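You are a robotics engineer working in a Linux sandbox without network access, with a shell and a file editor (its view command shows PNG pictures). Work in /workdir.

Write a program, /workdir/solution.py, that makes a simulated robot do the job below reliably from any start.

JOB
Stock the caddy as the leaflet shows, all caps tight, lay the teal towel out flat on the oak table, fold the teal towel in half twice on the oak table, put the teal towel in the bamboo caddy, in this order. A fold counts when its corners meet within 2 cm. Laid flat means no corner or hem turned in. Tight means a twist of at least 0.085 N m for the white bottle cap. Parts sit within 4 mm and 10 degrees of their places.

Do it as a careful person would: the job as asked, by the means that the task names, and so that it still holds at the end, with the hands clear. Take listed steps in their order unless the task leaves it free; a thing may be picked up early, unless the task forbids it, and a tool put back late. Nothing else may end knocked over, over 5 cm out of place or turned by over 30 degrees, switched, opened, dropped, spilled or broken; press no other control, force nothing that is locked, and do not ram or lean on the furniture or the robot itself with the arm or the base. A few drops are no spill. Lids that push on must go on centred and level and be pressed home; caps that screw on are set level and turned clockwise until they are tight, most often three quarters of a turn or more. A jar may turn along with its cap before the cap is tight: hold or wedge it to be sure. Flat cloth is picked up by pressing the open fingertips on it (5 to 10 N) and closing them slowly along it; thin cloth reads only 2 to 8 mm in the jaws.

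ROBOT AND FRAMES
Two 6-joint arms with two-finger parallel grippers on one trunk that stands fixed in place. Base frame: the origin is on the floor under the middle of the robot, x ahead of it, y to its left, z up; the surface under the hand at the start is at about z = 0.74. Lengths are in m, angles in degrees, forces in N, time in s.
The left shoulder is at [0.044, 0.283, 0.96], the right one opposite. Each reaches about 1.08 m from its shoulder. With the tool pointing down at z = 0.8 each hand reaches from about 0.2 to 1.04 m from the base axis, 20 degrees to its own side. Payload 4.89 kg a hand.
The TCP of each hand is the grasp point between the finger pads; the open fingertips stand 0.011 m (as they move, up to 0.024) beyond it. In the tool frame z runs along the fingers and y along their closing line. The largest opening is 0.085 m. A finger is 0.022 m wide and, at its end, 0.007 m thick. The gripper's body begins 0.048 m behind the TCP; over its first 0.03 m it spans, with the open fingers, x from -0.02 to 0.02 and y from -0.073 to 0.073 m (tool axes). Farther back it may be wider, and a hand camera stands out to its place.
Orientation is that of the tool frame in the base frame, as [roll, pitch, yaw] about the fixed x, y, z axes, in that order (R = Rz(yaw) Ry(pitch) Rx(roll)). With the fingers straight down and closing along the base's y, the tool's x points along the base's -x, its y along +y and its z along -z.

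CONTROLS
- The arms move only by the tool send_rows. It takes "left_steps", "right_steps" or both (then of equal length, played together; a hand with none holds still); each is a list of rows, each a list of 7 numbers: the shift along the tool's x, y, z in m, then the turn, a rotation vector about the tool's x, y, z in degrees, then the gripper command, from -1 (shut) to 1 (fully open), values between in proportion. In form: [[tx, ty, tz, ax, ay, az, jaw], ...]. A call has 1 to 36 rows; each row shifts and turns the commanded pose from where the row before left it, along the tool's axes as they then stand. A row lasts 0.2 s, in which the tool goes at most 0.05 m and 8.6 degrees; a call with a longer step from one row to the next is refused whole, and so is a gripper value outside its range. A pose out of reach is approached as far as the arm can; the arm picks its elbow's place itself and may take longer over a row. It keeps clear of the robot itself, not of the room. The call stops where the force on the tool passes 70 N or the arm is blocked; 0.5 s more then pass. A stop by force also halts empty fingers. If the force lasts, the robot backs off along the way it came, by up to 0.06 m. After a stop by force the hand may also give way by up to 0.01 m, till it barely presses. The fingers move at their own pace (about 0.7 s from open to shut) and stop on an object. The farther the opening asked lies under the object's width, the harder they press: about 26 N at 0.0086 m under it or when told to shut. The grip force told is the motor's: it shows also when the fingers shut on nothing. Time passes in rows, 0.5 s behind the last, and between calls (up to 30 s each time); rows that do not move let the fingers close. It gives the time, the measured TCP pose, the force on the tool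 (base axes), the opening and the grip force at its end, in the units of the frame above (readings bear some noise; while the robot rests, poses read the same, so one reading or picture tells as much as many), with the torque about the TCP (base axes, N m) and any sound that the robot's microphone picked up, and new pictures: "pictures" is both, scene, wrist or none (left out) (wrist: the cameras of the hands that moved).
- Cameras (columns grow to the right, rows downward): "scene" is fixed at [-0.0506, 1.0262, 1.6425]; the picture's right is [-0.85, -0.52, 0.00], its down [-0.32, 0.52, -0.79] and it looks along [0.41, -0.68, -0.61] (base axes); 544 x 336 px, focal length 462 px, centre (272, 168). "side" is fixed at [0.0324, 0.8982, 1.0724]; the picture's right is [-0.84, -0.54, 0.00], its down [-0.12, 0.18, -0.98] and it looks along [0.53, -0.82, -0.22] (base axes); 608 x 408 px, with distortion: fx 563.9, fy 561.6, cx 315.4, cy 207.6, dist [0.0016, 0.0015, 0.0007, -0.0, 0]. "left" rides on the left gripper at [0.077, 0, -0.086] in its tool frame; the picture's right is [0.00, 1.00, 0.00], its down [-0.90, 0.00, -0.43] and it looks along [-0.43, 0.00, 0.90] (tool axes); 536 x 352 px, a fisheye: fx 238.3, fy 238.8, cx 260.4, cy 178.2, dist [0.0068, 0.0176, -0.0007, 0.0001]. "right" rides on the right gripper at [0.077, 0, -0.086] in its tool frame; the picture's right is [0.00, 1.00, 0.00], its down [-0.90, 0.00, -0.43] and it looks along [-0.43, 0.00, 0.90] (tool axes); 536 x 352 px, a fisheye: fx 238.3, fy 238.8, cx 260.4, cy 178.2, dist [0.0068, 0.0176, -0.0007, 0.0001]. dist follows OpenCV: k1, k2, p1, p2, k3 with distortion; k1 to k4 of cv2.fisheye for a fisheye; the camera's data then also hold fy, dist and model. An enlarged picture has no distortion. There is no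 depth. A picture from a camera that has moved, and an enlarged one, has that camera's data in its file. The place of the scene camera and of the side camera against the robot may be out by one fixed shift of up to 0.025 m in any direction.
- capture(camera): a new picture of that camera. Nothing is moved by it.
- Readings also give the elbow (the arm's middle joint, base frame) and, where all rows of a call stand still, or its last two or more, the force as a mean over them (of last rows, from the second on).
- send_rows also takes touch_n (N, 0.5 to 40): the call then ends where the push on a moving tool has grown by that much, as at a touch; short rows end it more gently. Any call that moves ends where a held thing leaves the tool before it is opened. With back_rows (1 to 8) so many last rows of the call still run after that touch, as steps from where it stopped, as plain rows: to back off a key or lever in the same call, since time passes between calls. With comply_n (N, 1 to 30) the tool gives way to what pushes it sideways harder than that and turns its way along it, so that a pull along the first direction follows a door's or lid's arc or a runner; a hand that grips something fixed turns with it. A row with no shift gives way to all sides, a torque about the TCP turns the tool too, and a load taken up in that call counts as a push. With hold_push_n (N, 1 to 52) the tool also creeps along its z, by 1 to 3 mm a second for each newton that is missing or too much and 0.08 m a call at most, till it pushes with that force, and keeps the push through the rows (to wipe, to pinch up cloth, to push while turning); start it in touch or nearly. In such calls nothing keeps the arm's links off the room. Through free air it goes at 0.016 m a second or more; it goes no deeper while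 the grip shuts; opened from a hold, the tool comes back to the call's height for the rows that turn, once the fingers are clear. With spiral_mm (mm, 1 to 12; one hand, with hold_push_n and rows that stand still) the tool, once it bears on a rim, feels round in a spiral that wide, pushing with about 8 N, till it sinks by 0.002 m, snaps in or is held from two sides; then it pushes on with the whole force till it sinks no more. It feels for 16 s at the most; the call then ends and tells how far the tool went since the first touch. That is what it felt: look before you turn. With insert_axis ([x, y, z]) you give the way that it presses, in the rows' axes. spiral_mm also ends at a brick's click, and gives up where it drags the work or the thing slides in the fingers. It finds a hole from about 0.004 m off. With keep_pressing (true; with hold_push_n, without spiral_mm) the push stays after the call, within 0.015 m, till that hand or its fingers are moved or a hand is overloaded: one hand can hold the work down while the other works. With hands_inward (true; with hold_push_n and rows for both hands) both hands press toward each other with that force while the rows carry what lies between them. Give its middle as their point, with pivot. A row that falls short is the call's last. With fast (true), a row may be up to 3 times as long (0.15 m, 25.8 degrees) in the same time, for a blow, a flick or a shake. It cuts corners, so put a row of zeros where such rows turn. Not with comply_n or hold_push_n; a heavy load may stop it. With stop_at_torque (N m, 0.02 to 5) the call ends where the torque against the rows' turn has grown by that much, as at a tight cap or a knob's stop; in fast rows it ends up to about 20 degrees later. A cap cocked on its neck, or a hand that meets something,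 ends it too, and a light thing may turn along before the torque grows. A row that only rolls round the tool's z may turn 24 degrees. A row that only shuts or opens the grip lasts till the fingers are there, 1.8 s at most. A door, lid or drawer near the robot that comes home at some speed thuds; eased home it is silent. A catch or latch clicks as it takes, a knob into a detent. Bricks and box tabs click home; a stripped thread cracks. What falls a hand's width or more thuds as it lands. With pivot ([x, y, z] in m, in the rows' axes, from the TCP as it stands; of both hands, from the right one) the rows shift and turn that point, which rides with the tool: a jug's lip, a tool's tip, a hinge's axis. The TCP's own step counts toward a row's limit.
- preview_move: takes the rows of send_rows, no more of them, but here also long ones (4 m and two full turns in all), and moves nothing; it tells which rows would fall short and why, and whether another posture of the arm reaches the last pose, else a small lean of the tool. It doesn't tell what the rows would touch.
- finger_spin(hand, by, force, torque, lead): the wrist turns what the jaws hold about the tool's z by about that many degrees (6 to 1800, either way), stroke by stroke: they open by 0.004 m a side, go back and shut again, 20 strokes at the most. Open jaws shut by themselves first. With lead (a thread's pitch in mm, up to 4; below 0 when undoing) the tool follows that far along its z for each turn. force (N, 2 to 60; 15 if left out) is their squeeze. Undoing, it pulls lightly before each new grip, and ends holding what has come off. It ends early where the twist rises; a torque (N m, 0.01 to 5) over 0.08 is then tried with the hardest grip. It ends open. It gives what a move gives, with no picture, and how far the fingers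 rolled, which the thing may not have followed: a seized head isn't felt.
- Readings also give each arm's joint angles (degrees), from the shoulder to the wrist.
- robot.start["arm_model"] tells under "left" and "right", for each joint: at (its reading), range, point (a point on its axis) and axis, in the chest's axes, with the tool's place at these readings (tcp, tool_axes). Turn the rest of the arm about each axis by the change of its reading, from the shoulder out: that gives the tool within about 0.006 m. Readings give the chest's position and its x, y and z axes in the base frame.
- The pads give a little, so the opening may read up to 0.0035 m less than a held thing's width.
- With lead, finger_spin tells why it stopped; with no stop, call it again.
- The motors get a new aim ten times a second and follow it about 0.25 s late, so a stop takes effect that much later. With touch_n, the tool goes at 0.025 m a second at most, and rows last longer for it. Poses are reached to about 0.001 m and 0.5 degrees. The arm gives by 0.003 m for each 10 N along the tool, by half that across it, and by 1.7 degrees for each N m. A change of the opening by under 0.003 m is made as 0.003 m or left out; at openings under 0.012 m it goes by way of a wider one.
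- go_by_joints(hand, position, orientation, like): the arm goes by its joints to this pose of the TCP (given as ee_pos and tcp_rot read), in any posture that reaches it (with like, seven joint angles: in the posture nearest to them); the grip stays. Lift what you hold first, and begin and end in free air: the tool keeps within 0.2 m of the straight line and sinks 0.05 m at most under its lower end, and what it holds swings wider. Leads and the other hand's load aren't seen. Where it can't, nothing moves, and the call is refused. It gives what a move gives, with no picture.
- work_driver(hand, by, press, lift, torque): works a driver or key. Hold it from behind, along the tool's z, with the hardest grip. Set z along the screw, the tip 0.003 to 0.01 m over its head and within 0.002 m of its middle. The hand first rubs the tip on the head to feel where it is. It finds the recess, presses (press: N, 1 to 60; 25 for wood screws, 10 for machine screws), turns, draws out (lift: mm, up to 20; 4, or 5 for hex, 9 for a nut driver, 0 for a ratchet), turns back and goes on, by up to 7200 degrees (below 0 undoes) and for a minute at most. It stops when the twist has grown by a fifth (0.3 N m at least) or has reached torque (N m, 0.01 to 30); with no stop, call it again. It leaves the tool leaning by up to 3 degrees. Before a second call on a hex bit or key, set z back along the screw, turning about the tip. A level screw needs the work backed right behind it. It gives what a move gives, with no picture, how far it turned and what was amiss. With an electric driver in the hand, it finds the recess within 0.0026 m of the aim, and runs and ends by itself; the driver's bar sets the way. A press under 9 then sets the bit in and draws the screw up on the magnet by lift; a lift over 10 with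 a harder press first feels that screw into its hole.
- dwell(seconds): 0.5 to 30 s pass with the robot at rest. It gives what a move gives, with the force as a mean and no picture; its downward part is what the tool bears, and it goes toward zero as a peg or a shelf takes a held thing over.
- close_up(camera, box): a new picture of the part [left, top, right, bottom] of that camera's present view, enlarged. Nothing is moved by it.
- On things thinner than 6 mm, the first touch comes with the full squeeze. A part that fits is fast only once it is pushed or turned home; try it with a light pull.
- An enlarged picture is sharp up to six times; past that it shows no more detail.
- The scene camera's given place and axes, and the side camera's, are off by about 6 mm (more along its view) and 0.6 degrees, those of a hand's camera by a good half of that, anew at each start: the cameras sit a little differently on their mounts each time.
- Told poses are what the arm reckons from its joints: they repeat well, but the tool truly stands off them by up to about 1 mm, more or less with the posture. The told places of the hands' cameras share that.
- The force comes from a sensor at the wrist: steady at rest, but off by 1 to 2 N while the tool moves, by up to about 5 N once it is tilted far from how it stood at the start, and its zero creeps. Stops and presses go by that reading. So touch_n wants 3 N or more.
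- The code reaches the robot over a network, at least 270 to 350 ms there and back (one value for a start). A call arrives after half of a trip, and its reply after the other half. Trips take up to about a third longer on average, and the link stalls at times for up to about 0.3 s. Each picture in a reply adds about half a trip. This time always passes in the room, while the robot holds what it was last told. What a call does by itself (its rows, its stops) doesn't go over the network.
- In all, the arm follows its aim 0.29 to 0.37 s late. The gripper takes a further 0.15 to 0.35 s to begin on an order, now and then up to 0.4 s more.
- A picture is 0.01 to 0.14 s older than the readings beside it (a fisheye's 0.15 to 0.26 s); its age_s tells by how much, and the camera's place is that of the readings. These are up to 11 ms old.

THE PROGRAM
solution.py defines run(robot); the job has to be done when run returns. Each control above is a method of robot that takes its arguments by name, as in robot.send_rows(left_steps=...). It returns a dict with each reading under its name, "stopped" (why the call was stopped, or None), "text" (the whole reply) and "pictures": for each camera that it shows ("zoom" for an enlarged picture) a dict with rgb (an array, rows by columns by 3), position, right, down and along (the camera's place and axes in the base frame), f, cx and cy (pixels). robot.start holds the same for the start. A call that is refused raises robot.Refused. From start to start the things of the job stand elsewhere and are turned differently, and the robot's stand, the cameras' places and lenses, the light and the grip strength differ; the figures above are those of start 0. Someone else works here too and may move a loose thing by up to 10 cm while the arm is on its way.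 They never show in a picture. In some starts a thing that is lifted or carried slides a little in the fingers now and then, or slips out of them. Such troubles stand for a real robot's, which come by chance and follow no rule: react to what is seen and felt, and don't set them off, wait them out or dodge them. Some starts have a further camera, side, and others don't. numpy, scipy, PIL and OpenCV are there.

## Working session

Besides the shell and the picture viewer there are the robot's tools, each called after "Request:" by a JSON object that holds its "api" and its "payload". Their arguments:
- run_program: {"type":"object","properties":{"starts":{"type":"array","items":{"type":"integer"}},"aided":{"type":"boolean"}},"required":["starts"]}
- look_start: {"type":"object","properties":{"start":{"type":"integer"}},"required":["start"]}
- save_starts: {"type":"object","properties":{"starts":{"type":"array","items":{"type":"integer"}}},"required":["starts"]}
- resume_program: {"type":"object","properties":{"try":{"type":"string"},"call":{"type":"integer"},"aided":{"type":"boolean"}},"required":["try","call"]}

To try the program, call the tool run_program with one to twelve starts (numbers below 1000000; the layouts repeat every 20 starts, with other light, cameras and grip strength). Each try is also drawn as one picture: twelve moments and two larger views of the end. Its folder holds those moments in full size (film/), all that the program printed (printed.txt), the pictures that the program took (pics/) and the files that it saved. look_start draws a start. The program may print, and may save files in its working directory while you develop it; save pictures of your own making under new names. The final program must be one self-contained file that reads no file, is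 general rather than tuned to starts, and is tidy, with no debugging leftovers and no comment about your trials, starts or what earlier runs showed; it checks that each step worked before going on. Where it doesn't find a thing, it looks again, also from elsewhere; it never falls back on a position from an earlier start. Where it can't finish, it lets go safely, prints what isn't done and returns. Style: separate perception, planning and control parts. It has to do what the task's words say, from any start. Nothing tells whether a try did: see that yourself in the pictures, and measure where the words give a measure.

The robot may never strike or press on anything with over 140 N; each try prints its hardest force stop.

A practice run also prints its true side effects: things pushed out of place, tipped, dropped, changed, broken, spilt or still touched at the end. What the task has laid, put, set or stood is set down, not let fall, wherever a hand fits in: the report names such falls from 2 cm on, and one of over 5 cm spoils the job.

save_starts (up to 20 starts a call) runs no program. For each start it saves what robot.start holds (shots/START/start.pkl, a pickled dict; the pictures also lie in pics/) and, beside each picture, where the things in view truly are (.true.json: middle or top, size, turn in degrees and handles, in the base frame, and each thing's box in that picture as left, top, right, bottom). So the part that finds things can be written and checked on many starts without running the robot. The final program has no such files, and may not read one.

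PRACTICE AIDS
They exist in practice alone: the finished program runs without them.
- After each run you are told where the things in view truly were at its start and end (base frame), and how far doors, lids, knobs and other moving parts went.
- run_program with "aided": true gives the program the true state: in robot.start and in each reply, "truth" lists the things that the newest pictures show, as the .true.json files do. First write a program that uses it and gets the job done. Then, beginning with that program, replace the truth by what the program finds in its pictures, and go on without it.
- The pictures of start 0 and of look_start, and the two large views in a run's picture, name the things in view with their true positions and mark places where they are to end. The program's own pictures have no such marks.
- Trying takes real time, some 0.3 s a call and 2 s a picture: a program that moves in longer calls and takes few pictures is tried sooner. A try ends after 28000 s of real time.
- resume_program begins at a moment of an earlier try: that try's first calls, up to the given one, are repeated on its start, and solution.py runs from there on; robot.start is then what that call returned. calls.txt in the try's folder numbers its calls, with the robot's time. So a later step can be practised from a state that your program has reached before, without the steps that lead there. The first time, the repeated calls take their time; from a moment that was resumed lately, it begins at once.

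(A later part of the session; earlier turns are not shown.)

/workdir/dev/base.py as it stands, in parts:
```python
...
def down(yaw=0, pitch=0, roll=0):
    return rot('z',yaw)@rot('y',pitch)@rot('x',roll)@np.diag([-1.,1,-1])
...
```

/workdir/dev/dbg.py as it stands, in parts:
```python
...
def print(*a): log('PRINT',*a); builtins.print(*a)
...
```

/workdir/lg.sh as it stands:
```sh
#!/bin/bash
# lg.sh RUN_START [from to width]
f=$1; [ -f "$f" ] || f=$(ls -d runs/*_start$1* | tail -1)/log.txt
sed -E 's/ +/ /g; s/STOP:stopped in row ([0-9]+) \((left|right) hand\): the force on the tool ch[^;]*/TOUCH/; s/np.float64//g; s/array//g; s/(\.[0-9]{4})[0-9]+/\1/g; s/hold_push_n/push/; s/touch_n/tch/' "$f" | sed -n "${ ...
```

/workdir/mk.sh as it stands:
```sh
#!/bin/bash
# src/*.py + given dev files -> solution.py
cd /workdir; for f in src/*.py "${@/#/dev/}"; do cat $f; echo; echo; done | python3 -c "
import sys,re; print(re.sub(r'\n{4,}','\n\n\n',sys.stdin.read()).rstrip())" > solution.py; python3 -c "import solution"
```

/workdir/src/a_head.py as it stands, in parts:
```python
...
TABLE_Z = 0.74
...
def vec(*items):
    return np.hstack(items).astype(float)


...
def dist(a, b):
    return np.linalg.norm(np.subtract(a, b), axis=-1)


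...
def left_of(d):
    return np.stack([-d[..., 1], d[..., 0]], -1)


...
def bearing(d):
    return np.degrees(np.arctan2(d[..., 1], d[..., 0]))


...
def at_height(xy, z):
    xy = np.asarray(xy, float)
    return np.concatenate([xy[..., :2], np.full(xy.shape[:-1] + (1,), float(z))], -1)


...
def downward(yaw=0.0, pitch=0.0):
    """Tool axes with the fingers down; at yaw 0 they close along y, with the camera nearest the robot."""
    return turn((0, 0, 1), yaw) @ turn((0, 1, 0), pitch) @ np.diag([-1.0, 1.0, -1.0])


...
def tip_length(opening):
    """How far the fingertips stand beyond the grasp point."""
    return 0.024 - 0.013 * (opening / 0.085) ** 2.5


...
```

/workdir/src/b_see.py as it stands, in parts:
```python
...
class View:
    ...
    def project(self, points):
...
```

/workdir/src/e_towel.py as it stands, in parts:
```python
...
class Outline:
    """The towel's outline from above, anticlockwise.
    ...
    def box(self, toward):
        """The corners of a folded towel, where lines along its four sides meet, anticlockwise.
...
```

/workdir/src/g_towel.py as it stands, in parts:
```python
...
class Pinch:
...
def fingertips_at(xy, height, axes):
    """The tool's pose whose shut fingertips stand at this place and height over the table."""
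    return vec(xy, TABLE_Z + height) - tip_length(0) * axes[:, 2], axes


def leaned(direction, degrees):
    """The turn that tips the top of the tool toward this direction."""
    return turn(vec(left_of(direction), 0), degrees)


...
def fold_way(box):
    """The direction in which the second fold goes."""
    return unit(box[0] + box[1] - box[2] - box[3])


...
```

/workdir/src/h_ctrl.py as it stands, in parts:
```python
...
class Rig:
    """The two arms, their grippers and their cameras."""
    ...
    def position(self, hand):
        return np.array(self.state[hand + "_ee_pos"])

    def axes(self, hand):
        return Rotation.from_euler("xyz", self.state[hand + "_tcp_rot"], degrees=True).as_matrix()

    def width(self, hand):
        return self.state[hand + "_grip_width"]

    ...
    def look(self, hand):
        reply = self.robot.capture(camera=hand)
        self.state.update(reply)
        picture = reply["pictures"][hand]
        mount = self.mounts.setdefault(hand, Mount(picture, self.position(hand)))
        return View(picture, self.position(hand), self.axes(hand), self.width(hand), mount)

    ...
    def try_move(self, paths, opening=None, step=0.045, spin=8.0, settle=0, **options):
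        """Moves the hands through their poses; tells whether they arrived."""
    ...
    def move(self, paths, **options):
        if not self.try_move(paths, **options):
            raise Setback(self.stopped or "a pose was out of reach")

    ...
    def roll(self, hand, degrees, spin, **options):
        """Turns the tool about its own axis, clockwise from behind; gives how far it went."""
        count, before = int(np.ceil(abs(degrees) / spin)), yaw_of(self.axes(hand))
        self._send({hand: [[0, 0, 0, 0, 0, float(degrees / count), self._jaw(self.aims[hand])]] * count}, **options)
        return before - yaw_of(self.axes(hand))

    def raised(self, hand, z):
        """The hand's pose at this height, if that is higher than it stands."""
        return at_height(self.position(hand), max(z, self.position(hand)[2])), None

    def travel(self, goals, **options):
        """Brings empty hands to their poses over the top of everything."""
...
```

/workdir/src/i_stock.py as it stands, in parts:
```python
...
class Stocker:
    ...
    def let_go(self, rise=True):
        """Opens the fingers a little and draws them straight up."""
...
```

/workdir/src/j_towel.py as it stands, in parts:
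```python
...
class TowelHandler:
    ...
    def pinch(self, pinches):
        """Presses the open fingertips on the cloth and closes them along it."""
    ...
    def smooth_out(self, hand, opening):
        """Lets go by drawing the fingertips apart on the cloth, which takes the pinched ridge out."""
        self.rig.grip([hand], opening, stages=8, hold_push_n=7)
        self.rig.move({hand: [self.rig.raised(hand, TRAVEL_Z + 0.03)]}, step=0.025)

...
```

```bash
cd /workdir; ls runs/038_start21 | head -50; cat zs.py
```

```text
calls.txt
film
film.png
log.txt
o01.png
o02.png
o03.png
o04.png
o05.png
o06.png
o07.png
o08.png
o09.png
o10.png
o11.png
o12.png
o13.png
o14.png
o15.png
o16.png
o17.png
o18.png
o19.png
o20.png
o21.png
o22.png
o23.png
o24.png
o25.png
o26.png
o27.png
o28.png
o29.png
o30.png
o31.png
o32.png
o33.png
o34.png
o35.png
o36.png
o37.png
o38.png
o39.png
o40.png
o41.png
o42.png
o43.png
o44.png
o45.png
o46.png
import glob,cv2,sys,numpy as np
run=sys.argv[1]; H=int(sys.argv[3]) if len(sys.argv)>3 else 250
rows=[]
for s in sys.argv[2].split(','):
    r=[]
    for f in sorted(glob.glob(f'runs/{run}_start{s}/z*.png'),key=lambda f:int(f.split('_')[-1][:-4]))[-3:]:
        im=cv2.imread(f); k=min(H/im.shape[0],1.3*H/im.shape[1]); im=cv2.resize(im,None,fx=k,fy=k,interpolation=cv2.INTER_AREA); im=np.pad(im,((0,H-im.shape[0]),(0,0),(0,0)))
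        r.append(cv2.putText(im,s+' '+f.split('/z')[-1][:-4],(4,16),0,0.5,(0,255,255),1))
    rows.append(np.hstack(r))
w=max(r.shape[1] for r in rows); rows=[np.pad(r,((0,0),(0,w-r.shape[1]),(0,0))) for r in rows]+[np.zeros((H,w,3),np.uint8)]*(len(rows)%2)
cv2.imwrite('v/m.png',np.vstack([np.hstack(rows[k:k+2]) for k in range(0,len(rows),2)]))
```

```bash
cd /workdir && grep -n "== stow" runs/038_start27/log.txt; ./lg.sh runs/038_start27/log.txt | tail -32 | cut -c1-190; echo; ./lg.sh runs/038_start29/log.txt | tail -32 | cut -c1-190
```

```text
346:== stow 
 OUTLINE 8 area 0.234 open 0.27 whole True flat False [[0.435, -0.097, 0.743], [0.426, -0.109, 0.76], [0.427, -0.096, 0.754], [0.427, -0.094, 0.748]]
 FOLD2 spread 15/23 [[-8,3,5],[-8,1,11],[-9,-12,17]] box [145,149,144,145] f0.99 r0.015 ok
262 t548 r [ 0.4487 -0.5037 1.08 ] y-0 F[0.7, -0.1, 0.4] T-0.01 w0.0848 g0.1 
263 t553 l [ 0.4783 -0.1527 0.8085] y-2 F[-1.3, 0.6, 1.1] T-0.02 w0.0704 g0.0 
264 t556 l [ 0.479 -0.1534 0.7716] y-2 F[-1.6, 0.7, 2.9] T-0.02 w0.0708 g0.7 tch=4 TOUCH; the commanded pose now li
265 t558 l [ 0.479 -0.1537 0.7677] y-2 F[-2.3, 0.6, 11.6] T-0.03 w0.0716 g4.2 push=16 
266 t561 l [ 0.4793 -0.1548 0.7753] y-2 F[-2.7, 0.4, 18.6] T-0.08 w0.0228 g16.6 push=16 
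 LAYERS 4 True [(0.0228, 16.6)] ()
267 t565 l [ 0.4682 -0.0907 1.0009] y-2 F[-1.9, 1.4, -0.2] T-0.02 w0.0184 g19.1 
268 t566 l [ 0.4679 -0.0921 1.0096] y-2 F[-1.8, 0.4, -1.2] T-0.03 w0.0184 g19.3 
269 look left
 CADDY err [-0.1 -0.2] 0.0 share 0.89 
270 t570 l [0.3656 0.0529 1.0102] y-0 F[-0.8, 0.5, -0.5] T-0.1 w0.0184 g19.2 
271 t575 l [0.3655 0.1425 0.8145] y0 F[-1.4, 0.5, -0.1] T-0.13 w0.0184 g19.0 
272 t577 l [0.3656 0.1349 0.7926] y0 F[-1.6, 0.2, 2.9] T-0.13 w0.0184 g19.3 tch=6 TOUCH; the commanded pose now li
273 t586 l [0.3664 0.1354 0.7822] y0 F[-1.9, 1.5, 1.3] T-0.04 w0.08 g0.0 push=7 
274 t588 l [0.3649 0.1358 0.9397] y0 F[-0.8, 0.9, -0.1] T-0.04 w0.08 g0.1 
275 t592 l [0.3953 0.1247 1.0097] y-0 F[-2.3, 0.6, -0.2] T-0.03 w0.0848 g0.1 r [ 0.4495 -0.2949 1.0801] y45 F[0.3, -1.1, -0.4] T0.0 w0.0848 g0.1 
276 look left
 OUTLINE 9 area 0.217 open 0.24 whole True flat False [[0.327, 0.152, 0.753], [0.311, 0.175, 0.767], [0.312, 0.187, 0.757], [0.32, 0.193, 0.753]]
 STOW spread 42/42 [[-7,41,0],[-15,35,4],[-16,23,14]] box [152,136,142,131] f1.00 r0.011 ok mid [-3,-4]
PRINT done
278 t594 l [0.3952 0.1246 1.0097] y-0 F[-2.3, 0.8, -0.3] T-0.04 w0.0848 g0.1 r [ 0.4495 -0.2949 1.0801] y45 F[-0.4, -1.1, 0.3] T0.0 w0.0848 g0.1 
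279 t597 l [0.449 0.4196 1.0809] y-0 F[-1.5, 0.5, 0.9] T-0.04 w0.0848 g0.1 r [ 0.4501 -0.45 1.0802] y0 F[0.2, 0.0, -0.4] T-0.01 w0.0848 g0.1 
 CLEAR 0.020 (256, 'right', ([ 0.493, -0.073, 0.831]))
real 1166 s
END micellar water bottle [0.535, 0.19, 0.801] 0 [0.75, 0.852]
END cotton pad jar [0.533, 0.124, 0.783] 0 [0.75, 0.816]
END face brush [0.533, 0.055, 0.797] 0 [0.75, 0.844]
END white bottle cap [0.535, 0.19, 0.849] 0 [0.84, 0.858]
END bamboo jar lid [0.533, 0.124, 0.815] 0 [0.808, 0.822]
END brush cover [0.533, 0.055, 0.839] 0 [0.825, 0.852]

 OUTLINE 7 area 0.237 open 0.26 whole True flat False [[0.433, 0.025, 0.743], [0.434, 0.024, 0.761], [0.424, 0.031, 0.755], [0.424, 0.033, 0.75]]
 FOLD2 spread 13/18 [[-9,8,7],[-9,6,12],[1,-1,18]] box [145,150,148,144] f0.99 r0.016 ok
225 t479 r [ 0.4497 -0.4509 1.0807] y0 F[0.2, 1.2, -0.4] T-0.02 w0.0852 g0.0 
226 t483 l [ 0.4794 -0.0253 0.8097] y-0 F[0.0, -0.1, 0.4] T0.02 w0.0705 g0.0 
227 t486 l [ 0.4776 -0.0258 0.7709] y-0 F[-1.3, 1.2, 2.9] T0.01 w0.0705 g0.9 tch=4 TOUCH; the commanded pose now li
228 t488 l [ 0.4777 -0.0258 0.7676] y-0 F[-1.5, 0.5, 10.6] T0.01 w0.0712 g3.4 push=16 
229 t492 l [ 0.4786 -0.0277 0.7757] y-0 F[-0.6, -1.6, 17.7] T0.04 w0.0164 g37.6 push=16 
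 LAYERS 4 True [(0.0164, 37.6)] ()
230 t496 l [0.4648 0.0606 1.0027] y-1 F[-0.4, -0.1, -0.4] T0.06 w0.0156 g34.4 
231 t497 l [0.4642 0.0585 1.0099] y-1 F[0.0, -0.1, -1.0] T0.05 w0.0156 g34.6 
232 look left
 CADDY err [-0.1 1.1] -0.1 share 0.88 
233 t500 l [0.3649 0.2038 1.0086] y0 F[0.0, -0.5, -0.8] T0.0 w0.0156 g34.5 
234 t505 l [0.3657 0.2933 0.8147] y0 F[-0.2, -0.9, 0.3] T0.0 w0.0156 g34.4 
235 t508 l [0.3661 0.2858 0.7909] y0 F[0.0, -0.9, 2.8] T0.0 w0.0156 g34.2 tch=6 TOUCH; the commanded pose now li
236 t511 l [0.366 0.2861 0.7819] y-0 F[-0.3, -0.1, 0.4] T0.0 w0.0809 g0.3 push=7 
237 t514 l [0.3648 0.2863 0.9403] y-0 F[0.2, -0.2, -0.3] T0.0 w0.0809 g0.0 
238 t517 l [0.3957 0.2754 1.0103] y-0 F[0.2, -0.6, -0.8] T0.0 w0.0852 g0.0 r [ 0.4495 -0.1433 1.0796] y45 F[-0.1, 0.4, -0.1] T-0.02 w0.0852 g0.0 
239 look left
 OUTLINE 8 area 0.236 open 0.26 whole True flat False [[0.321, 0.34, 0.753], [0.321, 0.338, 0.771], [0.31, 0.347, 0.765], [0.312, 0.35, 0.759]]
 STOW spread 15/19 [[-9,10,6],[-11,7,12],[0,-2,18]] box [146,152,147,140] f0.99 r0.012 ok mid [-4,-1]
PRINT done
241 t520 l [0.3957 0.2753 1.0103] y-0 F[0.2, -0.6, -0.7] T0.01 w0.0852 g0.0 r [ 0.4495 -0.1434 1.0795] y45 F[0.0, 0.4, 0.1] T-0.01 w0.0852 g0.1 
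242 t522 l [0.4497 0.42 1.0803] y-0 F[-0.6, -0.5, 0.6] T0.02 w0.0852 g0.1 r [ 0.4507 -0.4503 1.0803] y-0 F[-0.3, 1.2, -0.4] T-0.02 w0.0852 g0.0 
 CLEAR 0.024 (217, 'right', ([0.492, 0.001, 0.785]))
real 1032 s
END micellar water bottle [0.535, 0.341, 0.801] 0 [0.75, 0.852]
END cotton pad jar [0.532, 0.275, 0.783] 0 [0.75, 0.816]
END face brush [0.534, 0.205, 0.797] 0 [0.75, 0.844]
END white bottle cap [0.535, 0.341, 0.849] 0 [0.84, 0.858]
END bamboo jar lid [0.532, 0.275, 0.815] 0 [0.808, 0.822]
END brush cover [0.534, 0.205, 0.839] 0 [0.825, 0.852]
```

```bash
cd /workdir && python3 zs.py 038 27,20,24,37 && cp v/m.png v/m1.png; cat dev/xb.py; ls dev
```

```text
np.set_printoptions(precision=0, suppress=True, linewidth=200)
class X(TowelHandler):
    def __init__(s, robot):
        s.rig = Rig(robot); s.ims = []; s.robot = robot
    def true(s, hand='right', keep=True):
        rep = s.robot.capture(camera=hand); s.rig.state.update(rep)
        for t in rep['truth']:
            if t['name'] == 'bamboo caddy' and 'top' not in t: s.caddy = Caddy(np.array(t['centre'][:2]), t['yaw'] + 90)
        if keep: s.add(rep['pictures'][hand]['rgb'])
        s.pic = rep['pictures'][hand]
        t = [t for t in rep['truth'] if t['name'] == 'teal towel']
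        if t: s.c = np.array(t[0]['own_corners']); s.open = t[0]['lies_open']
        return s.c
    def add(s, rgb):
        k = min(400 / rgb.shape[1], 280 / rgb.shape[0]); im = cv2.resize(rgb, None, fx=k, fy=k, interpolation=cv2.INTER_AREA)
        s.ims.append(np.pad(im, ((0, 280 - im.shape[0]), (0, 400 - im.shape[1]), (0, 0))))
        ims = s.ims + [s.ims[0] * 0] * (-len(s.ims) % 4)
        cv2.imwrite('x.png', np.vstack([np.hstack(ims[k:k + 4]) for k in range(0, len(ims), 4)])[..., ::-1])
    def over(s, xy, z=0.24, half=0.17):
        s.rig.travel({"right": (vec(xy - vec(0.03, 0), TABLE_Z + z), downward()), "left": (vec(0.45, max(xy[1] + 0.42, 0.1), 1.08), downward(-45))}, opening=0.085, settle=1)
        c = s.true(keep=False); v = View(s.pic, s.rig.position('right'), s.rig.axes('right'), 0.085, Mount(s.pic, s.rig.position('right')))
        s.outline = Outline(v, xy, 0.25, TABLE_Z + 0.01); s.b = s.outline.box(vec(0, 1))
        p = v.project(at_height(s.b, TABLE_Z + 0.015)); lo = np.maximum(p.min(0) - 12, 0); hi = np.minimum(p.max(0) + 12, (535, 351))
        s.add(s.robot.close_up(camera='right', box=[int(x) for x in (*lo, *hi)])['pictures']['zoom']['rgb'])
        return c
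    def sq(s):
        c = s.true(keep=False); o = np.argsort(c[:, 0]); n, f = o[:2], o[2:]
        s.NL, s.NR = n[np.argsort(-c[n, 1])]; s.FL, s.FR = f[np.argsort(-c[f, 1])]
        return c[:, :2]
    def rep1(s, tag='F1'):
        c = s.c * 1000; print(tag, 'near-far L', c[s.NL] - c[s.FL], 'R', c[s.NR] - c[s.FR], 'box', dist(s.b, np.roll(s.b, -1, 0)) * 1000)
    def rep2(s, tag='F2'):
        c = s.c * 1000; c = c[np.argsort(c[:, 2])]
        print(tag, 'spread %.0f' % max(dist(a[:2], b[:2]) for a in c for b in c), (c[1:] - c[0]).round().astype(int).tolist(), np.argsort(s.c[:, 2]), 'box', dist(s.b, np.roll(s.b, -1, 0)) * 1000)
    def g1(x, OPEN=0.04, PHI=0, OFF=0.0075):
        rig = x.rig; c = x.sq()
        L, R = (c[x.NL] + c[x.FL]) / 2, (c[x.NR] + c[x.FR]) / 2; j = unit(L - R); f = -left_of(j); yaw = bearing(f)
        P = {'left': Pinch(L - 0.022 * j - OFF * f, yaw - 90 + PHI), 'right': Pinch(R + 0.022 * j - OFF * f, yaw + 90 + PHI)}
        x.pinch(P, OPEN); span = dist(L, R) - 0.044; m = (L + R) / 2
        def go(W, **k):
            p = [hem_poses(m + a * f, z, span, yaw) for a, z in W]; rig.move({h: [q[h] for q in p] for h in SIDES}, **k)
        go([(0, 0.03), (0, 0.10), (-0.03, 0.15), (-0.10, 0.15)], step=0.02, settle=2); c = x.true(keep=False); print('hang', ((c[[x.NL, x.FL, x.NR, x.FR]] - vec(m - 0.1 * f, 0.74)) * 1000).round().astype(int).tolist())
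        go([(-0.08, 0.135), (-0.04, 0.12), (0.0, 0.095), (0.035, 0.055), (0.055, 0.02)], step=0.015)
        x.let_go(SIDES); x.over(m); x.rep1()
    def g2(x, OPEN=0.05, PUSH=10, OFF=0.005, sign=1, lean=0, across=0):
        rig = x.rig; b = x.b; way = sign * unit(b[0] + b[1] - b[2] - b[3]); m = b.mean(0); ax = downward(bearing(sign * way) - 90)
        rig.travel({'left': PARKED['left']})
        x.pinch({'right': Pinch(m - OFF * way + across * left_of(sign * way), yaw_of(ax))}, OPEN, PUSH); print('w', rig.width('right'))
        def go(W, **k): rig.move({'right': [fingertips_at(m + a * way, z, leaned(way, lean * l) @ ax) for a, z, l in W]}, **k)
        go([(0, 0.03, 0), (0, 0.10, 0), (-0.03, 0.15, 0), (-0.10, 0.15, 0)], step=0.02, settle=2); c = x.true(); print('hang', ((c - vec(m - 0.1 * way, 0.74)) * 1000).round().astype(int).tolist())
        go([(-0.08, 0.135, 0), (-0.04, 0.12, .2), (0.0, 0.095, .5), (0.035, 0.06, .8), (0.055, 0.03, 1)], step=0.015); x.true()
        x.let_go(['right'], 0.04); x.over(m, 0.2); x.rep2()
base.py
dbg.py
exp.py
exp015.py
exp022.py
run_flat.py
run_fold.py
run_stock.py
tw.py
xb.py
```

View /workdir/v/m1.png

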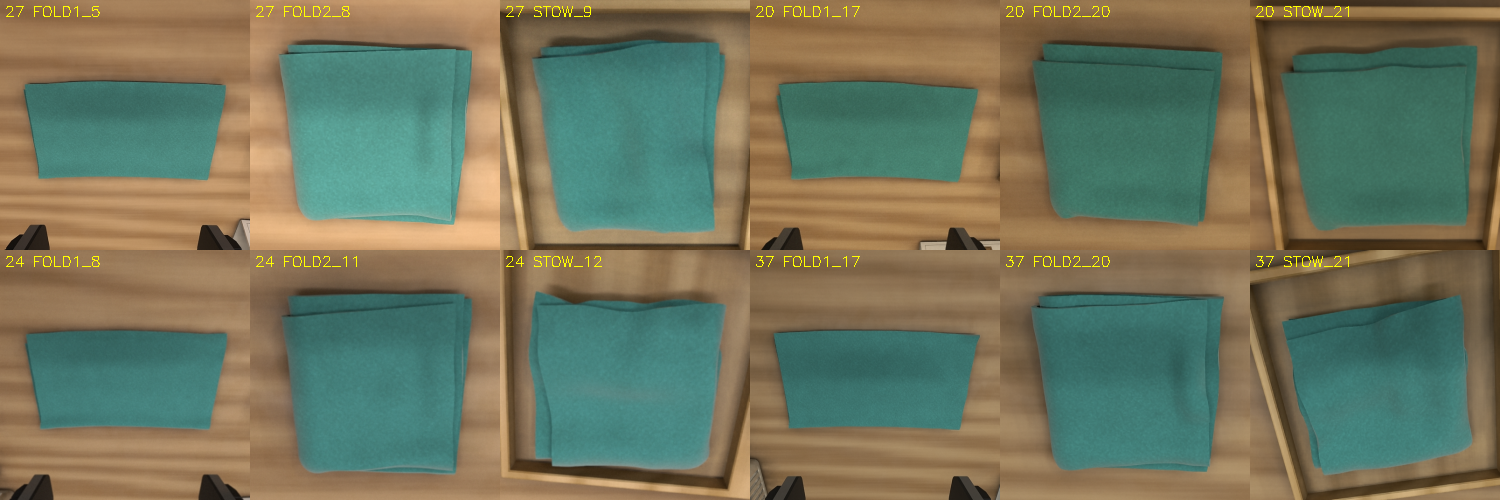

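```bash
cd /workdir
cat > dev/xs.py <<'E'
np.set_printoptions(precision=0, suppress=True, linewidth=200)
mm=lambda x:str((np.array(x)*1000).round().astype(int).tolist()).replace(' ','')
class X(TowelHandler):
    def __init__(s, robot):
        s.rig = Rig(robot); s.ims = []; s.robot = robot; s.order=None
        s.true('right',False); s.place=s.c[:,:2].mean(0)+vec(0.07,-0.07); s.rng=np.random.default_rng(1)
    def true(s, hand='left', keep=True, crop=None):
        rep = s.robot.capture(camera=hand); s.rig.state.update(rep)
        if keep: s.add(rep['pictures'][hand]['rgb'][120:352,95:425])
        t = [t for t in rep['truth'] if t['name'] == 'teal towel']
        if t: s.c = np.array(t[0]['own_corners'])
        if s.order is None: s.order=np.argsort(s.c[:,2])
        return s.c[s.order]
    def add(s, rgb):
        k = min(300 / rgb.shape[1], 210 / rgb.shape[0]); im = cv2.resize(rgb, None, fx=k, fy=k, interpolation=cv2.INTER_AREA)
        s.ims.append(np.pad(im, ((0, 210 - im.shape[0]), (0, 300 - im.shape[1]), (0, 0))))
        ims = s.ims + [s.ims[0] * 0] * (-len(s.ims) % 5)
        cv2.imwrite('x.png', np.vstack([np.hstack(ims[k:k + 5]) for k in range(0, len(ims), 5)])[..., ::-1])
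    def over(s,keep=True):
        rig=s.rig; o=vec(s.place+vec(0.007,0),TABLE_Z+0.27)
        rig.travel({'left':(o,downward()),'right':(vec(0.45,-0.52,1.08),downward())},opening=0.085,settle=1)
        v=rig.look('left'); s.o=Outline(v,o,0.25,TABLE_Z+0.02); s.b=s.o.box(vec(0,1)); s.place=s.o.middle
        s.c=np.array([t for t in rig.state['truth'] if t['name']=='teal towel'][0]['own_corners']); c=s.c[s.order]; s.way=fold_way(s.b)
        if keep: p=v.project(at_height(s.b,TABLE_Z+0.015)); lo=np.maximum(p.min(0)-12,0).astype(int); hi=(p.max(0)+12).astype(int); s.add(v.picture['rgb'][lo[1]:hi[1],lo[0]:hi[0]])
        s.spread=max(dist(a[:2],b[:2]) for a in c for b in c)
        return 'spread %.0f '%(1000*s.spread)+mm(np.c_[(c[1:,:2]-c[0,:2])@np.array([-left_of(s.way),s.way]).T,c[1:,2]-c[0,2]])+' box '+mm(dist(s.b,np.roll(s.b,-1,0)))+' r%.3f'%s.o.roughness
    def rel(s,tag,keep=True):
        c=s.true(keep=keep); tip=s.rig.position('left')+tip_length(0)*s.rig.axes('left')[:,2]
        print('  ',tag,'tip z %.0f'%(1000*(tip[2]-TABLE_Z)),'corners(across,along,z over table)',mm(np.c_[(c[:,:2]-tip[:2])@np.array([-left_of(s.way),s.way]).T,c[:,2]-TABLE_Z]))
    def transfer(s,sign,lead,across,opening,push,lean,stations,release='smooth',show=True,back=0):
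        rig=s.rig; b=s.b; way=s.way; d=sign*way; m=b.mean(0); edge=(b[:2] if sign>0 else b[2:]).mean(0)
        p=edge-lead*d+across*left_of(way); yaw=bearing(way)-90
        s.pinch({'left':Pinch(p,yaw,opening,push,lean)}); w=rig.width('left')
        if show: s.rel('pinched w%.4f'%w)
        goal=p+(vec(0.5,-0.08)-m)
        P=[fingertips_at(goal+a*d,z,leaned(d,l)@downward(yaw)) for a,z,l in stations]
        rig.move({'left':[rig.raised('left',TABLE_Z+0.2),(at_height(P[0][0],TABLE_Z+0.22),P[0][1])]},step=0.025,settle=1)
        if show: s.rel('hang')
        rig.move({'left':P},step=0.015)
        if show: s.rel('low')
        rig.try_move({'left':[(rig.position('left')+vec(-back*d,-0.04),None)]},touch_n=6)
        if show: s.rel('down')
        if release=='smooth': s.smooth_out('left',0.08)
        else: s.let_go(['left'],release)
        s.place=vec(0.5,-0.08); r=s.over(); print(r,'w%.4f'%w,'off',mm((s.b.mean(0)-vec(0.5,-0.08))@np.array([-left_of(way),d]).T))
E
cat > dev/exp.py <<'E'
def run(robot):
    x=X(robot); print(x.over())
    for k in range(3):
        x.transfer(-1,0.056,0.01,0.07,16,0,[(-0.09,0.15,20),(-0.07,0.115,25),(-0.04,0.085,20),(-0.015,0.06,10),(0.0,0.04,0)],show=k==0)
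        if x.spread>0.035: break
E
./mk.sh xs.py exp.py && echo OK; grep -n "FOLD2" -B3 runs/038_start29/log.txt | cut -c1-80; sed -n 218,228p runs/038_start29/calls.txt | cut -c1-100; sed -n 255,264p runs/038_start27/calls.txt | cut -c1-100
```

```text
OK
298-222 t474 l [0.4496 0.382  1.0798] y-45 F[-0.8, -0.7, 0.2] T0.02 w0.0852 g0.1
299-223 look right
300-   OUTLINE 7 area 0.237 open 0.26 whole True flat False [[0.433, 0.025, 0.74
301:   FOLD2 spread 13/18 [[-9,8,7],[-9,6,12],[1,-1,18]] box [145,150,148,144] f
218 465.7 s send_rows
219 467.4 s send_rows
220 469.0 s send_rows
221 470.4 s send_rows
222 474.4 s send_rows
223 474.7 s capture
224 475.4 s close_up
225 479.1 s send_rows
226 483.3 s send_rows
227 486.3 s send_rows
228 487.9 s send_rows
255 535.9 s send_rows
256 537.5 s send_rows
257 538.9 s send_rows
258 540.4 s send_rows
259 544.2 s send_rows
260 544.5 s capture
261 545.3 s close_up
262 548.5 s send_rows
263 552.9 s send_rows
264 555.9 s send_rows
```

Request:
{"api": "resume_program", "payload": {"try": "038_start29", "call": 224, "aided": true}}

```text
start 29: the program ran to its end; ended at 583 s after 43 calls; force stops 0; side effects: none; picture: runs/039_start29/film.png
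truly, at the start (base frame, m): micellar water bottle middle [0.326, 0.535, 0.791], turned 147.0 degrees; cotton pad jar middle [0.565, 0.067, 0.773], turned 163.0 degrees; face brush middle [0.491, 0.446, 0.787], turned 22.0 degrees; white bottle cap middle [0.411, 0.519, 0.749], turned 2.0 degrees; bamboo jar lid middle [0.531, 0.554, 0.747], turned 61.0 degrees; brush cover middle [0.615, 0.331, 0.753], turned -70.0 degrees; teal towel middle [0.531, -0.326, 0.76], its own corners [[0.543, -0.241, 0.743], [0.578, -0.367, 0.742], [0.569, -0.405, 0.782], [0.444, -0.23, 0.743]], 34% lying open; oak table top [0.588, 0.13, 0.74], turned -90.0 degrees; bamboo caddy top [0.388, 0.275, 0.75], turned -90.0 degrees; bamboo caddy middle [0.428, 0.275, 0.756], turned -90.0 degrees; leaflet middle [0.82, 0.349, 0.873], turned -90.0 degrees; dust cover middle [0.553, 0.645, 0.745], turned -90.0 degrees; purple colour pan middle [0.473, 0.645, 0.745], turned -90.0 degrees; orange colour pan middle [0.393, 0.645, 0.745], turned -90.0 degrees
truly, at the end (base frame, m): micellar water bottle middle [0.535, 0.341, 0.801], turned 32.0 degrees; cotton pad jar middle [0.532, 0.275, 0.783], turned -107.0 degrees; face brush middle [0.534, 0.205, 0.797], turned 21.0 degrees; white bottle cap middle [0.535, 0.341, 0.849], turned 165.0 degrees; bamboo jar lid middle [0.532, 0.275, 0.815], turned -37.0 degrees; brush cover middle [0.534, 0.205, 0.839], turned -108.0 degrees; teal towel middle [0.503, -0.073, 0.753], its own corners [[0.44, -0.027, 0.743], [0.444, -0.009, 0.766], [0.433, 0.007, 0.755], [0.44, 0.006, 0.743]], 26% lying open; oak table top [0.588, 0.13, 0.74], turned -90.0 degrees; bamboo caddy top [0.388, 0.275, 0.75], turned -90.0 degrees; hair claw middle [0.468,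 -0.53, 0.792], turned -20.0 degrees; cream pot middle [0.358, -0.54, 0.785], turned -90.0 degrees; folded blue shorts middle [0.419, -0.595, 0.764], turned -89.0 degrees; folded purple shorts middle [0.411, -0.598, 0.748], turned -91.0 degrees; yellow dish middle [0.623, -0.52, 0.751], turned -90.0 degrees; bamboo caddy middle [0.428, 0.275, 0.756], turned -90.0 degrees
spread 13 [[-9,8,7],[-9,6,12],[1,-1,18]] box [144,149,145,143] r0.012
   pinched w0.0179 tip z 10 corners(across,along,z over table) [[-51,69,3],[-58,77,12],[-59,76,18],[-40,68,25]]
   hang tip z 198 corners(across,along,z over table) [[-54,5,118],[-56,23,121],[-65,32,138],[-51,36,156]]
   low tip z 41 corners(across,along,z over table) [[-52,41,3],[-56,72,3],[-63,70,13],[-49,61,21]]
   down tip z 16 corners(across,along,z over table) [[-51,48,3],[-55,77,4],[-62,74,19],[-48,62,28]]
spread 31 [[-4,31,0],[-11,29,12],[2,19,22]] box [149,143,141,142] r0.014 w0.0179 off [1,-8]
spread 32 [[-2,32,0],[-11,30,12],[4,19,22]] box [148,145,141,139] r0.015 w0.0164 off [-1,-4]
spread 35 [[-2,33,0],[-9,33,12],[3,18,23]] box [147,146,141,139] r0.014 w0.0164 off [-1,-4]
```

```bash
cd /workdir; ./lg.sh runs/038_start30/log.txt | grep -n "== screw_on" ; ./lg.sh runs/038_start30/log.txt | awk '/== screw_on/{f=1} f' | grep -v "look\|preview" | head -75 | cut -c1-150
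```

```text
172:== screw_on
247:== screw_on
294:== screw_on
== screw_on
 GRASP ((-82.5), 0)
122 t232 l [0.6316 0.2636 0.9203] y-83 F[0.5, 0.4, 0.0] T0.0 w0.0496 g0.0 
 PART cap [0.631 0.2634 0.74 ] moved 0.0005 err [ 0. -0.6] like 0.8445
124 t235 l [0.6308 0.2631 0.794 ] y-83 F[0.3, 0.3, 0.2] T0.0 w0.0496 g0.1 
 PART cap [0.6316 0.2635 0.74 ] moved 0.0006 err [ 0.6 -0.5] like 0.9041
126 t238 l [0.6317 0.2639 0.7671] y-83 F[0.2, 0.1, -0.4] T-0.03 w0.0496 g0.1 tch=5 
127 t240 l [0.6316 0.2639 0.767 ] y-83 F[-0.2, 0.4, -0.5] T-0.03 w0.0248 g22.8 
 HOLD cap in [-0.6 -0. 27. ] fit [-1. 0. 27.3] p0.0 centre [-1. 0. 18.3] true [ 0. -0.6 18. ] 0 like 0.89
 CARRY 0.875
129 t243 l [0.6321 0.2647 0.9012] y-83 F[-0.1, 0.4, -0.6] T-0.03 w0.0248 g23.1 
130 t246 l [0.7272 0.1915 0.903 ] y0 F[-0.2, 0.5, -0.3] T-0.01 w0.0248 g23.2 
 HOLD cap in [-1. 0. 27.3] fit [-1.6 0. 28.5] p-2.1 centre [-2. 0. 19.5] true [ 0.3 -0.5 18. ] 1 like 0.54
 CADDY err [ 0.7 -0.2] -0.0 share 0.73 
 INCADDY bottle [0.6821 0.1905 0.75 ] err [ 0.1 -0.5] like 0.8361
132 t249 l [0.6812 0.1904 0.9028] y0 F[0.8, 0.7, -0.7] T0.0 w0.0248 g22.3 
133 t251 l [0.6816 0.1904 0.8733] y0 F[0.6, -0.5, -0.2] T0.01 w0.0248 g22.7 tch=4 
134 t253 l [0.6817 0.1902 0.8715] y0 F[-1.1, -0.2, 10.7] T0.0 w0.0248 g22.7 push=8 
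135 t258 l [0.6817 0.1899 0.8705] y-125 F[0.3, 1.4, 6.7] T0.02 w0.0248 g22.7 push=8 stop_at_torque=0.06 
136 t261 l [0.6817 0.1899 0.8705] y-125 F[-0.1, 0.6, 0.3] T-0.01 w0.0391 g0.0 
137 t262 l [0.6817 0.1899 0.8705] y-125 F[-0.2, 0.4, 0.2] T-0.01 w0.0391 g0.1 
138 t269 l [0.6841 0.1913 0.8743] y110 F[0.2, 0.9, -0.3] T-0.02 w0.0391 g0.1 
139 t270 l [0.6841 0.1904 0.8706] y110 F[0.4, 0.3, 0.3] T0.01 w0.0391 g0.1 
140 t272 l [0.6842 0.1904 0.8708] y110 F[0.4, 0.2, 1.3] T0.0 w0.0244 g22.8 
141 t279 l [0.6842 0.1908 0.8687] y-120 F[1.3, 0.7, 6.2] T0.02 w0.0244 g23.1 push=8 stop_at_torque=0.06 
142 t281 l [0.6841 0.1908 0.8687] y-120 F[-0.1, 0.0, -0.3] T-0.01 w0.0396 g0.0 
143 t288 l [0.684 0.191 0.8709] y110 F[-0.3, 0.7, -0.4] T0.0 w0.0396 g0.1 
144 t289 l [0.6839 0.1903 0.8751] y110 F[0.0, 0.7, -0.1] T-0.02 w0.0396 g0.0 
145 t291 l [0.6839 0.1912 0.869 ] y110 F[-0.2, -0.2, -0.1] T0.0 w0.0396 g0.0 
146 t292 l [0.684 0.1912 0.869 ] y110 F[0.1, 0.0, 0.1] T-0.01 w0.0248 g23.1 
147 t300 l [0.6841 0.1903 0.8676] y-94 F[-0.6, 0.9, -0.1] T-0.02 w0.0248 g22.6 push=8 stop_at_torque=0.06 STOP:stopped in row 28 (left hand): the torq
148 t302 l [0.6842 0.1903 0.8676] y-94 F[-0.5, 1.2, -0.5] T-0.01 w0.0389 g0.1 
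149 t308 l [0.6843 0.1905 0.8741] y100 F[-0.6, -0.1, -0.2] T-0.03 w0.0389 g0.0 
150 t309 l [0.6842 0.1907 0.8688] y100 F[-0.2, 0.6, 0.0] T0.0 w0.0389 g0.1 
151 t311 l [0.6843 0.1908 0.8689] y100 F[0.2, 0.5, 0.3] T-0.01 w0.0248 g22.5 
152 t312 l [0.6847 0.1906 0.8654] y100 F[-1.4, 1.6, 14.9] T0.06 w0.0248 g23.3 push=20 
153 t318 l [0.6845 0.1903 0.8593] y70 F[-0.9, 0.2, 1.3] T-0.01 w0.0248 g23.0 push=20 stop_at_torque=0.14 STOP:stopped in row 17 (left hand): the torqu
154 t320 l [0.6845 0.1903 0.8593] y70 F[-0.2, 0.4, -0.1] T0.0 w0.0389 g0.2 
155 t321 l [0.6843 0.191 0.8752] y100 F[0.3, 1.1, -0.6] T0.0 w0.0389 g0.0 
156 t323 l [0.6834 0.1909 0.8684] y100 F[0.6, 0.2, -0.2] T-0.01 w0.0389 g0.1 
157 t324 l [0.6834 0.1909 0.8683] y100 F[0.7, 0.6, 0.0] T-0.01 w0.0248 g23.0 
158 t326 l [0.6847 0.1908 0.865 ] y100 F[-0.9, 1.2, 14.8] T-0.04 w0.0248 g22.5 push=20 
159 t328 l [0.6846 0.1901 0.8596] y89 F[-0.3, 1.5, 1.8] T-0.01 w0.0244 g22.9 push=20 stop_at_torque=0.14 STOP:stopped in row 8 (left hand): the torque
160 t330 l [0.6845 0.1901 0.8596] y89 F[0.3, 0.9, 0.2] T0.01 w0.0391 g0.0 
161 t332 l [0.6843 0.1909 0.8752] y100 F[0.3, 0.5, -0.2] T-0.01 w0.0391 g0.1 
162 t333 l [0.6832 0.1908 0.8689] y100 F[0.1, 0.9, 0.3] T-0.01 w0.0391 g0.1 
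163 t335 l [0.6832 0.1908 0.8689] y100 F[0.1, 0.8, 0.6] T-0.01 w0.0248 g22.6 
164 t336 l [0.6846 0.1907 0.8655] y100 F[-1.5, 1.4, 14.9] T-0.02 w0.0248 g22.8 push=22 
165 t339 l [0.6844 0.1903 0.8594] y89 F[-0.2, 1.0, 1.2] T0.0 w0.0244 g22.4 push=22 stop_at_torque=0.14 STOP:stopped in row 8 (left hand): the torque g
166 t341 l [0.6852 0.1905 0.8587] y89 F[0.4, 1.0, 0.1] T0.01 w0.0396 g0.1 
167 t342 l [0.6837 0.1904 0.8755] y100 F[0.5, 0.1, -0.8] T-0.02 w0.0396 g0.1 
168 t344 l [0.6836 0.1908 0.8691] y100 F[0.5, 0.4, 0.6] T0.01 w0.0396 g0.1 
169 t345 l [0.6836 0.1908 0.869 ] y100 F[0.8, 0.3, 0.5] T0.01 w0.0248 g22.9 
170 t347 l [0.6845 0.1908 0.8666] y100 F[-0.9, 1.0, 14.2] T-0.01 w0.0248 g23.0 push=22 
171 t349 l [0.6847 0.1907 0.8591] y89 F[-0.2, 0.5, 2.3] T0.0 w0.0244 g22.5 push=22 stop_at_torque=0.14 STOP:stopped in row 8 (left hand): the torque g
172 t351 l [0.6847 0.1908 0.8591] y90 F[0.1, 0.2, 0.5] T0.01 w0.0389 g0.1 
173 t352 l [0.6838 0.1907 0.8753] y100 F[0.5, 0.1, 0.1] T-0.01 w0.0389 g0.0 
174 t354 l [0.6837 0.1906 0.8686] y100 F[0.0, 0.7, 0.2] T0.0 w0.0389 g0.1 
175 t356 l [0.6837 0.1906 0.8685] y100 F[0.0, 0.5, 0.3] T0.0 w0.0248 g22.3 
176 t357 l [0.6846 0.1902 0.8651] y100 F[-1.8, 1.4, 14.7] T0.0 w0.0248 g22.5 push=24 
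177 t359 l [0.6848 0.19 0.8592] y93 F[-1.0, 0.5, 2.2] T-0.02 w0.0248 g23.0 push=24 stop_at_torque=0.14 STOP:stopped in row 5 (left hand): the torque g
178 t361 l [0.6848 0.19 0.8592] y93 F[-0.6, 0.5, 0.7] T-0.01 w0.0389 g0.1 
179 t362 l [0.6845 0.1911 0.8752] y100 F[0.0, 0.2, -0.6] T-0.03 w0.0389 g0.1 
180 t364 l [0.6833 0.1911 0.8691] y100 F[-0.4, 0.8, 0.5] T0.01 w0.0389 g0.1 
181 t366 l [0.6833 0.1911 0.8691] y100 F[-0.3, 0.5, 1.1] T0.0 w0.0248 g22.5 
182 t367 l [0.6847 0.1908 0.8657] y100 F[-1.4, 1.2, 14.9] T0.01 w0.0248 g23.2 push=24 
183 t370 l [0.6847 0.1903 0.8593] y94 F[-0.3, 0.3, 2.0] T-0.03 w0.0248 g23.2 push=24 stop_at_torque=0.14 STOP:stopped in row 5 (left hand): the torque
PRINT setback: the cap did not get tight
== recover
184 t371 l [0.6854 0.1902 0.859 ] y94 F[0.3, 0.3, -0.1] T-0.03 w0.0449 g0.1 
185 t373 l [0.6852 0.1904 0.9297] y94 F[-0.7, 0.7, -0.3] T0.0 w0.0449 g0.1 
== screw_on
186 t377 l [0.6824 0.1902 0.8809] y0 F[0.6, 0.1, -0.1] T-0.02 w0.04 g0.0 
187 t378 l [0.6824 0.1902 0.881 ] y0 F[0.8, 0.1, -0.1] T0.0 w0.04 g0.0 
188 t382 l [0.6833 0.1911 0.8767] y110 F[-0.7, 0.2, -0.4] T0.01 w0.04 g0.0 
```

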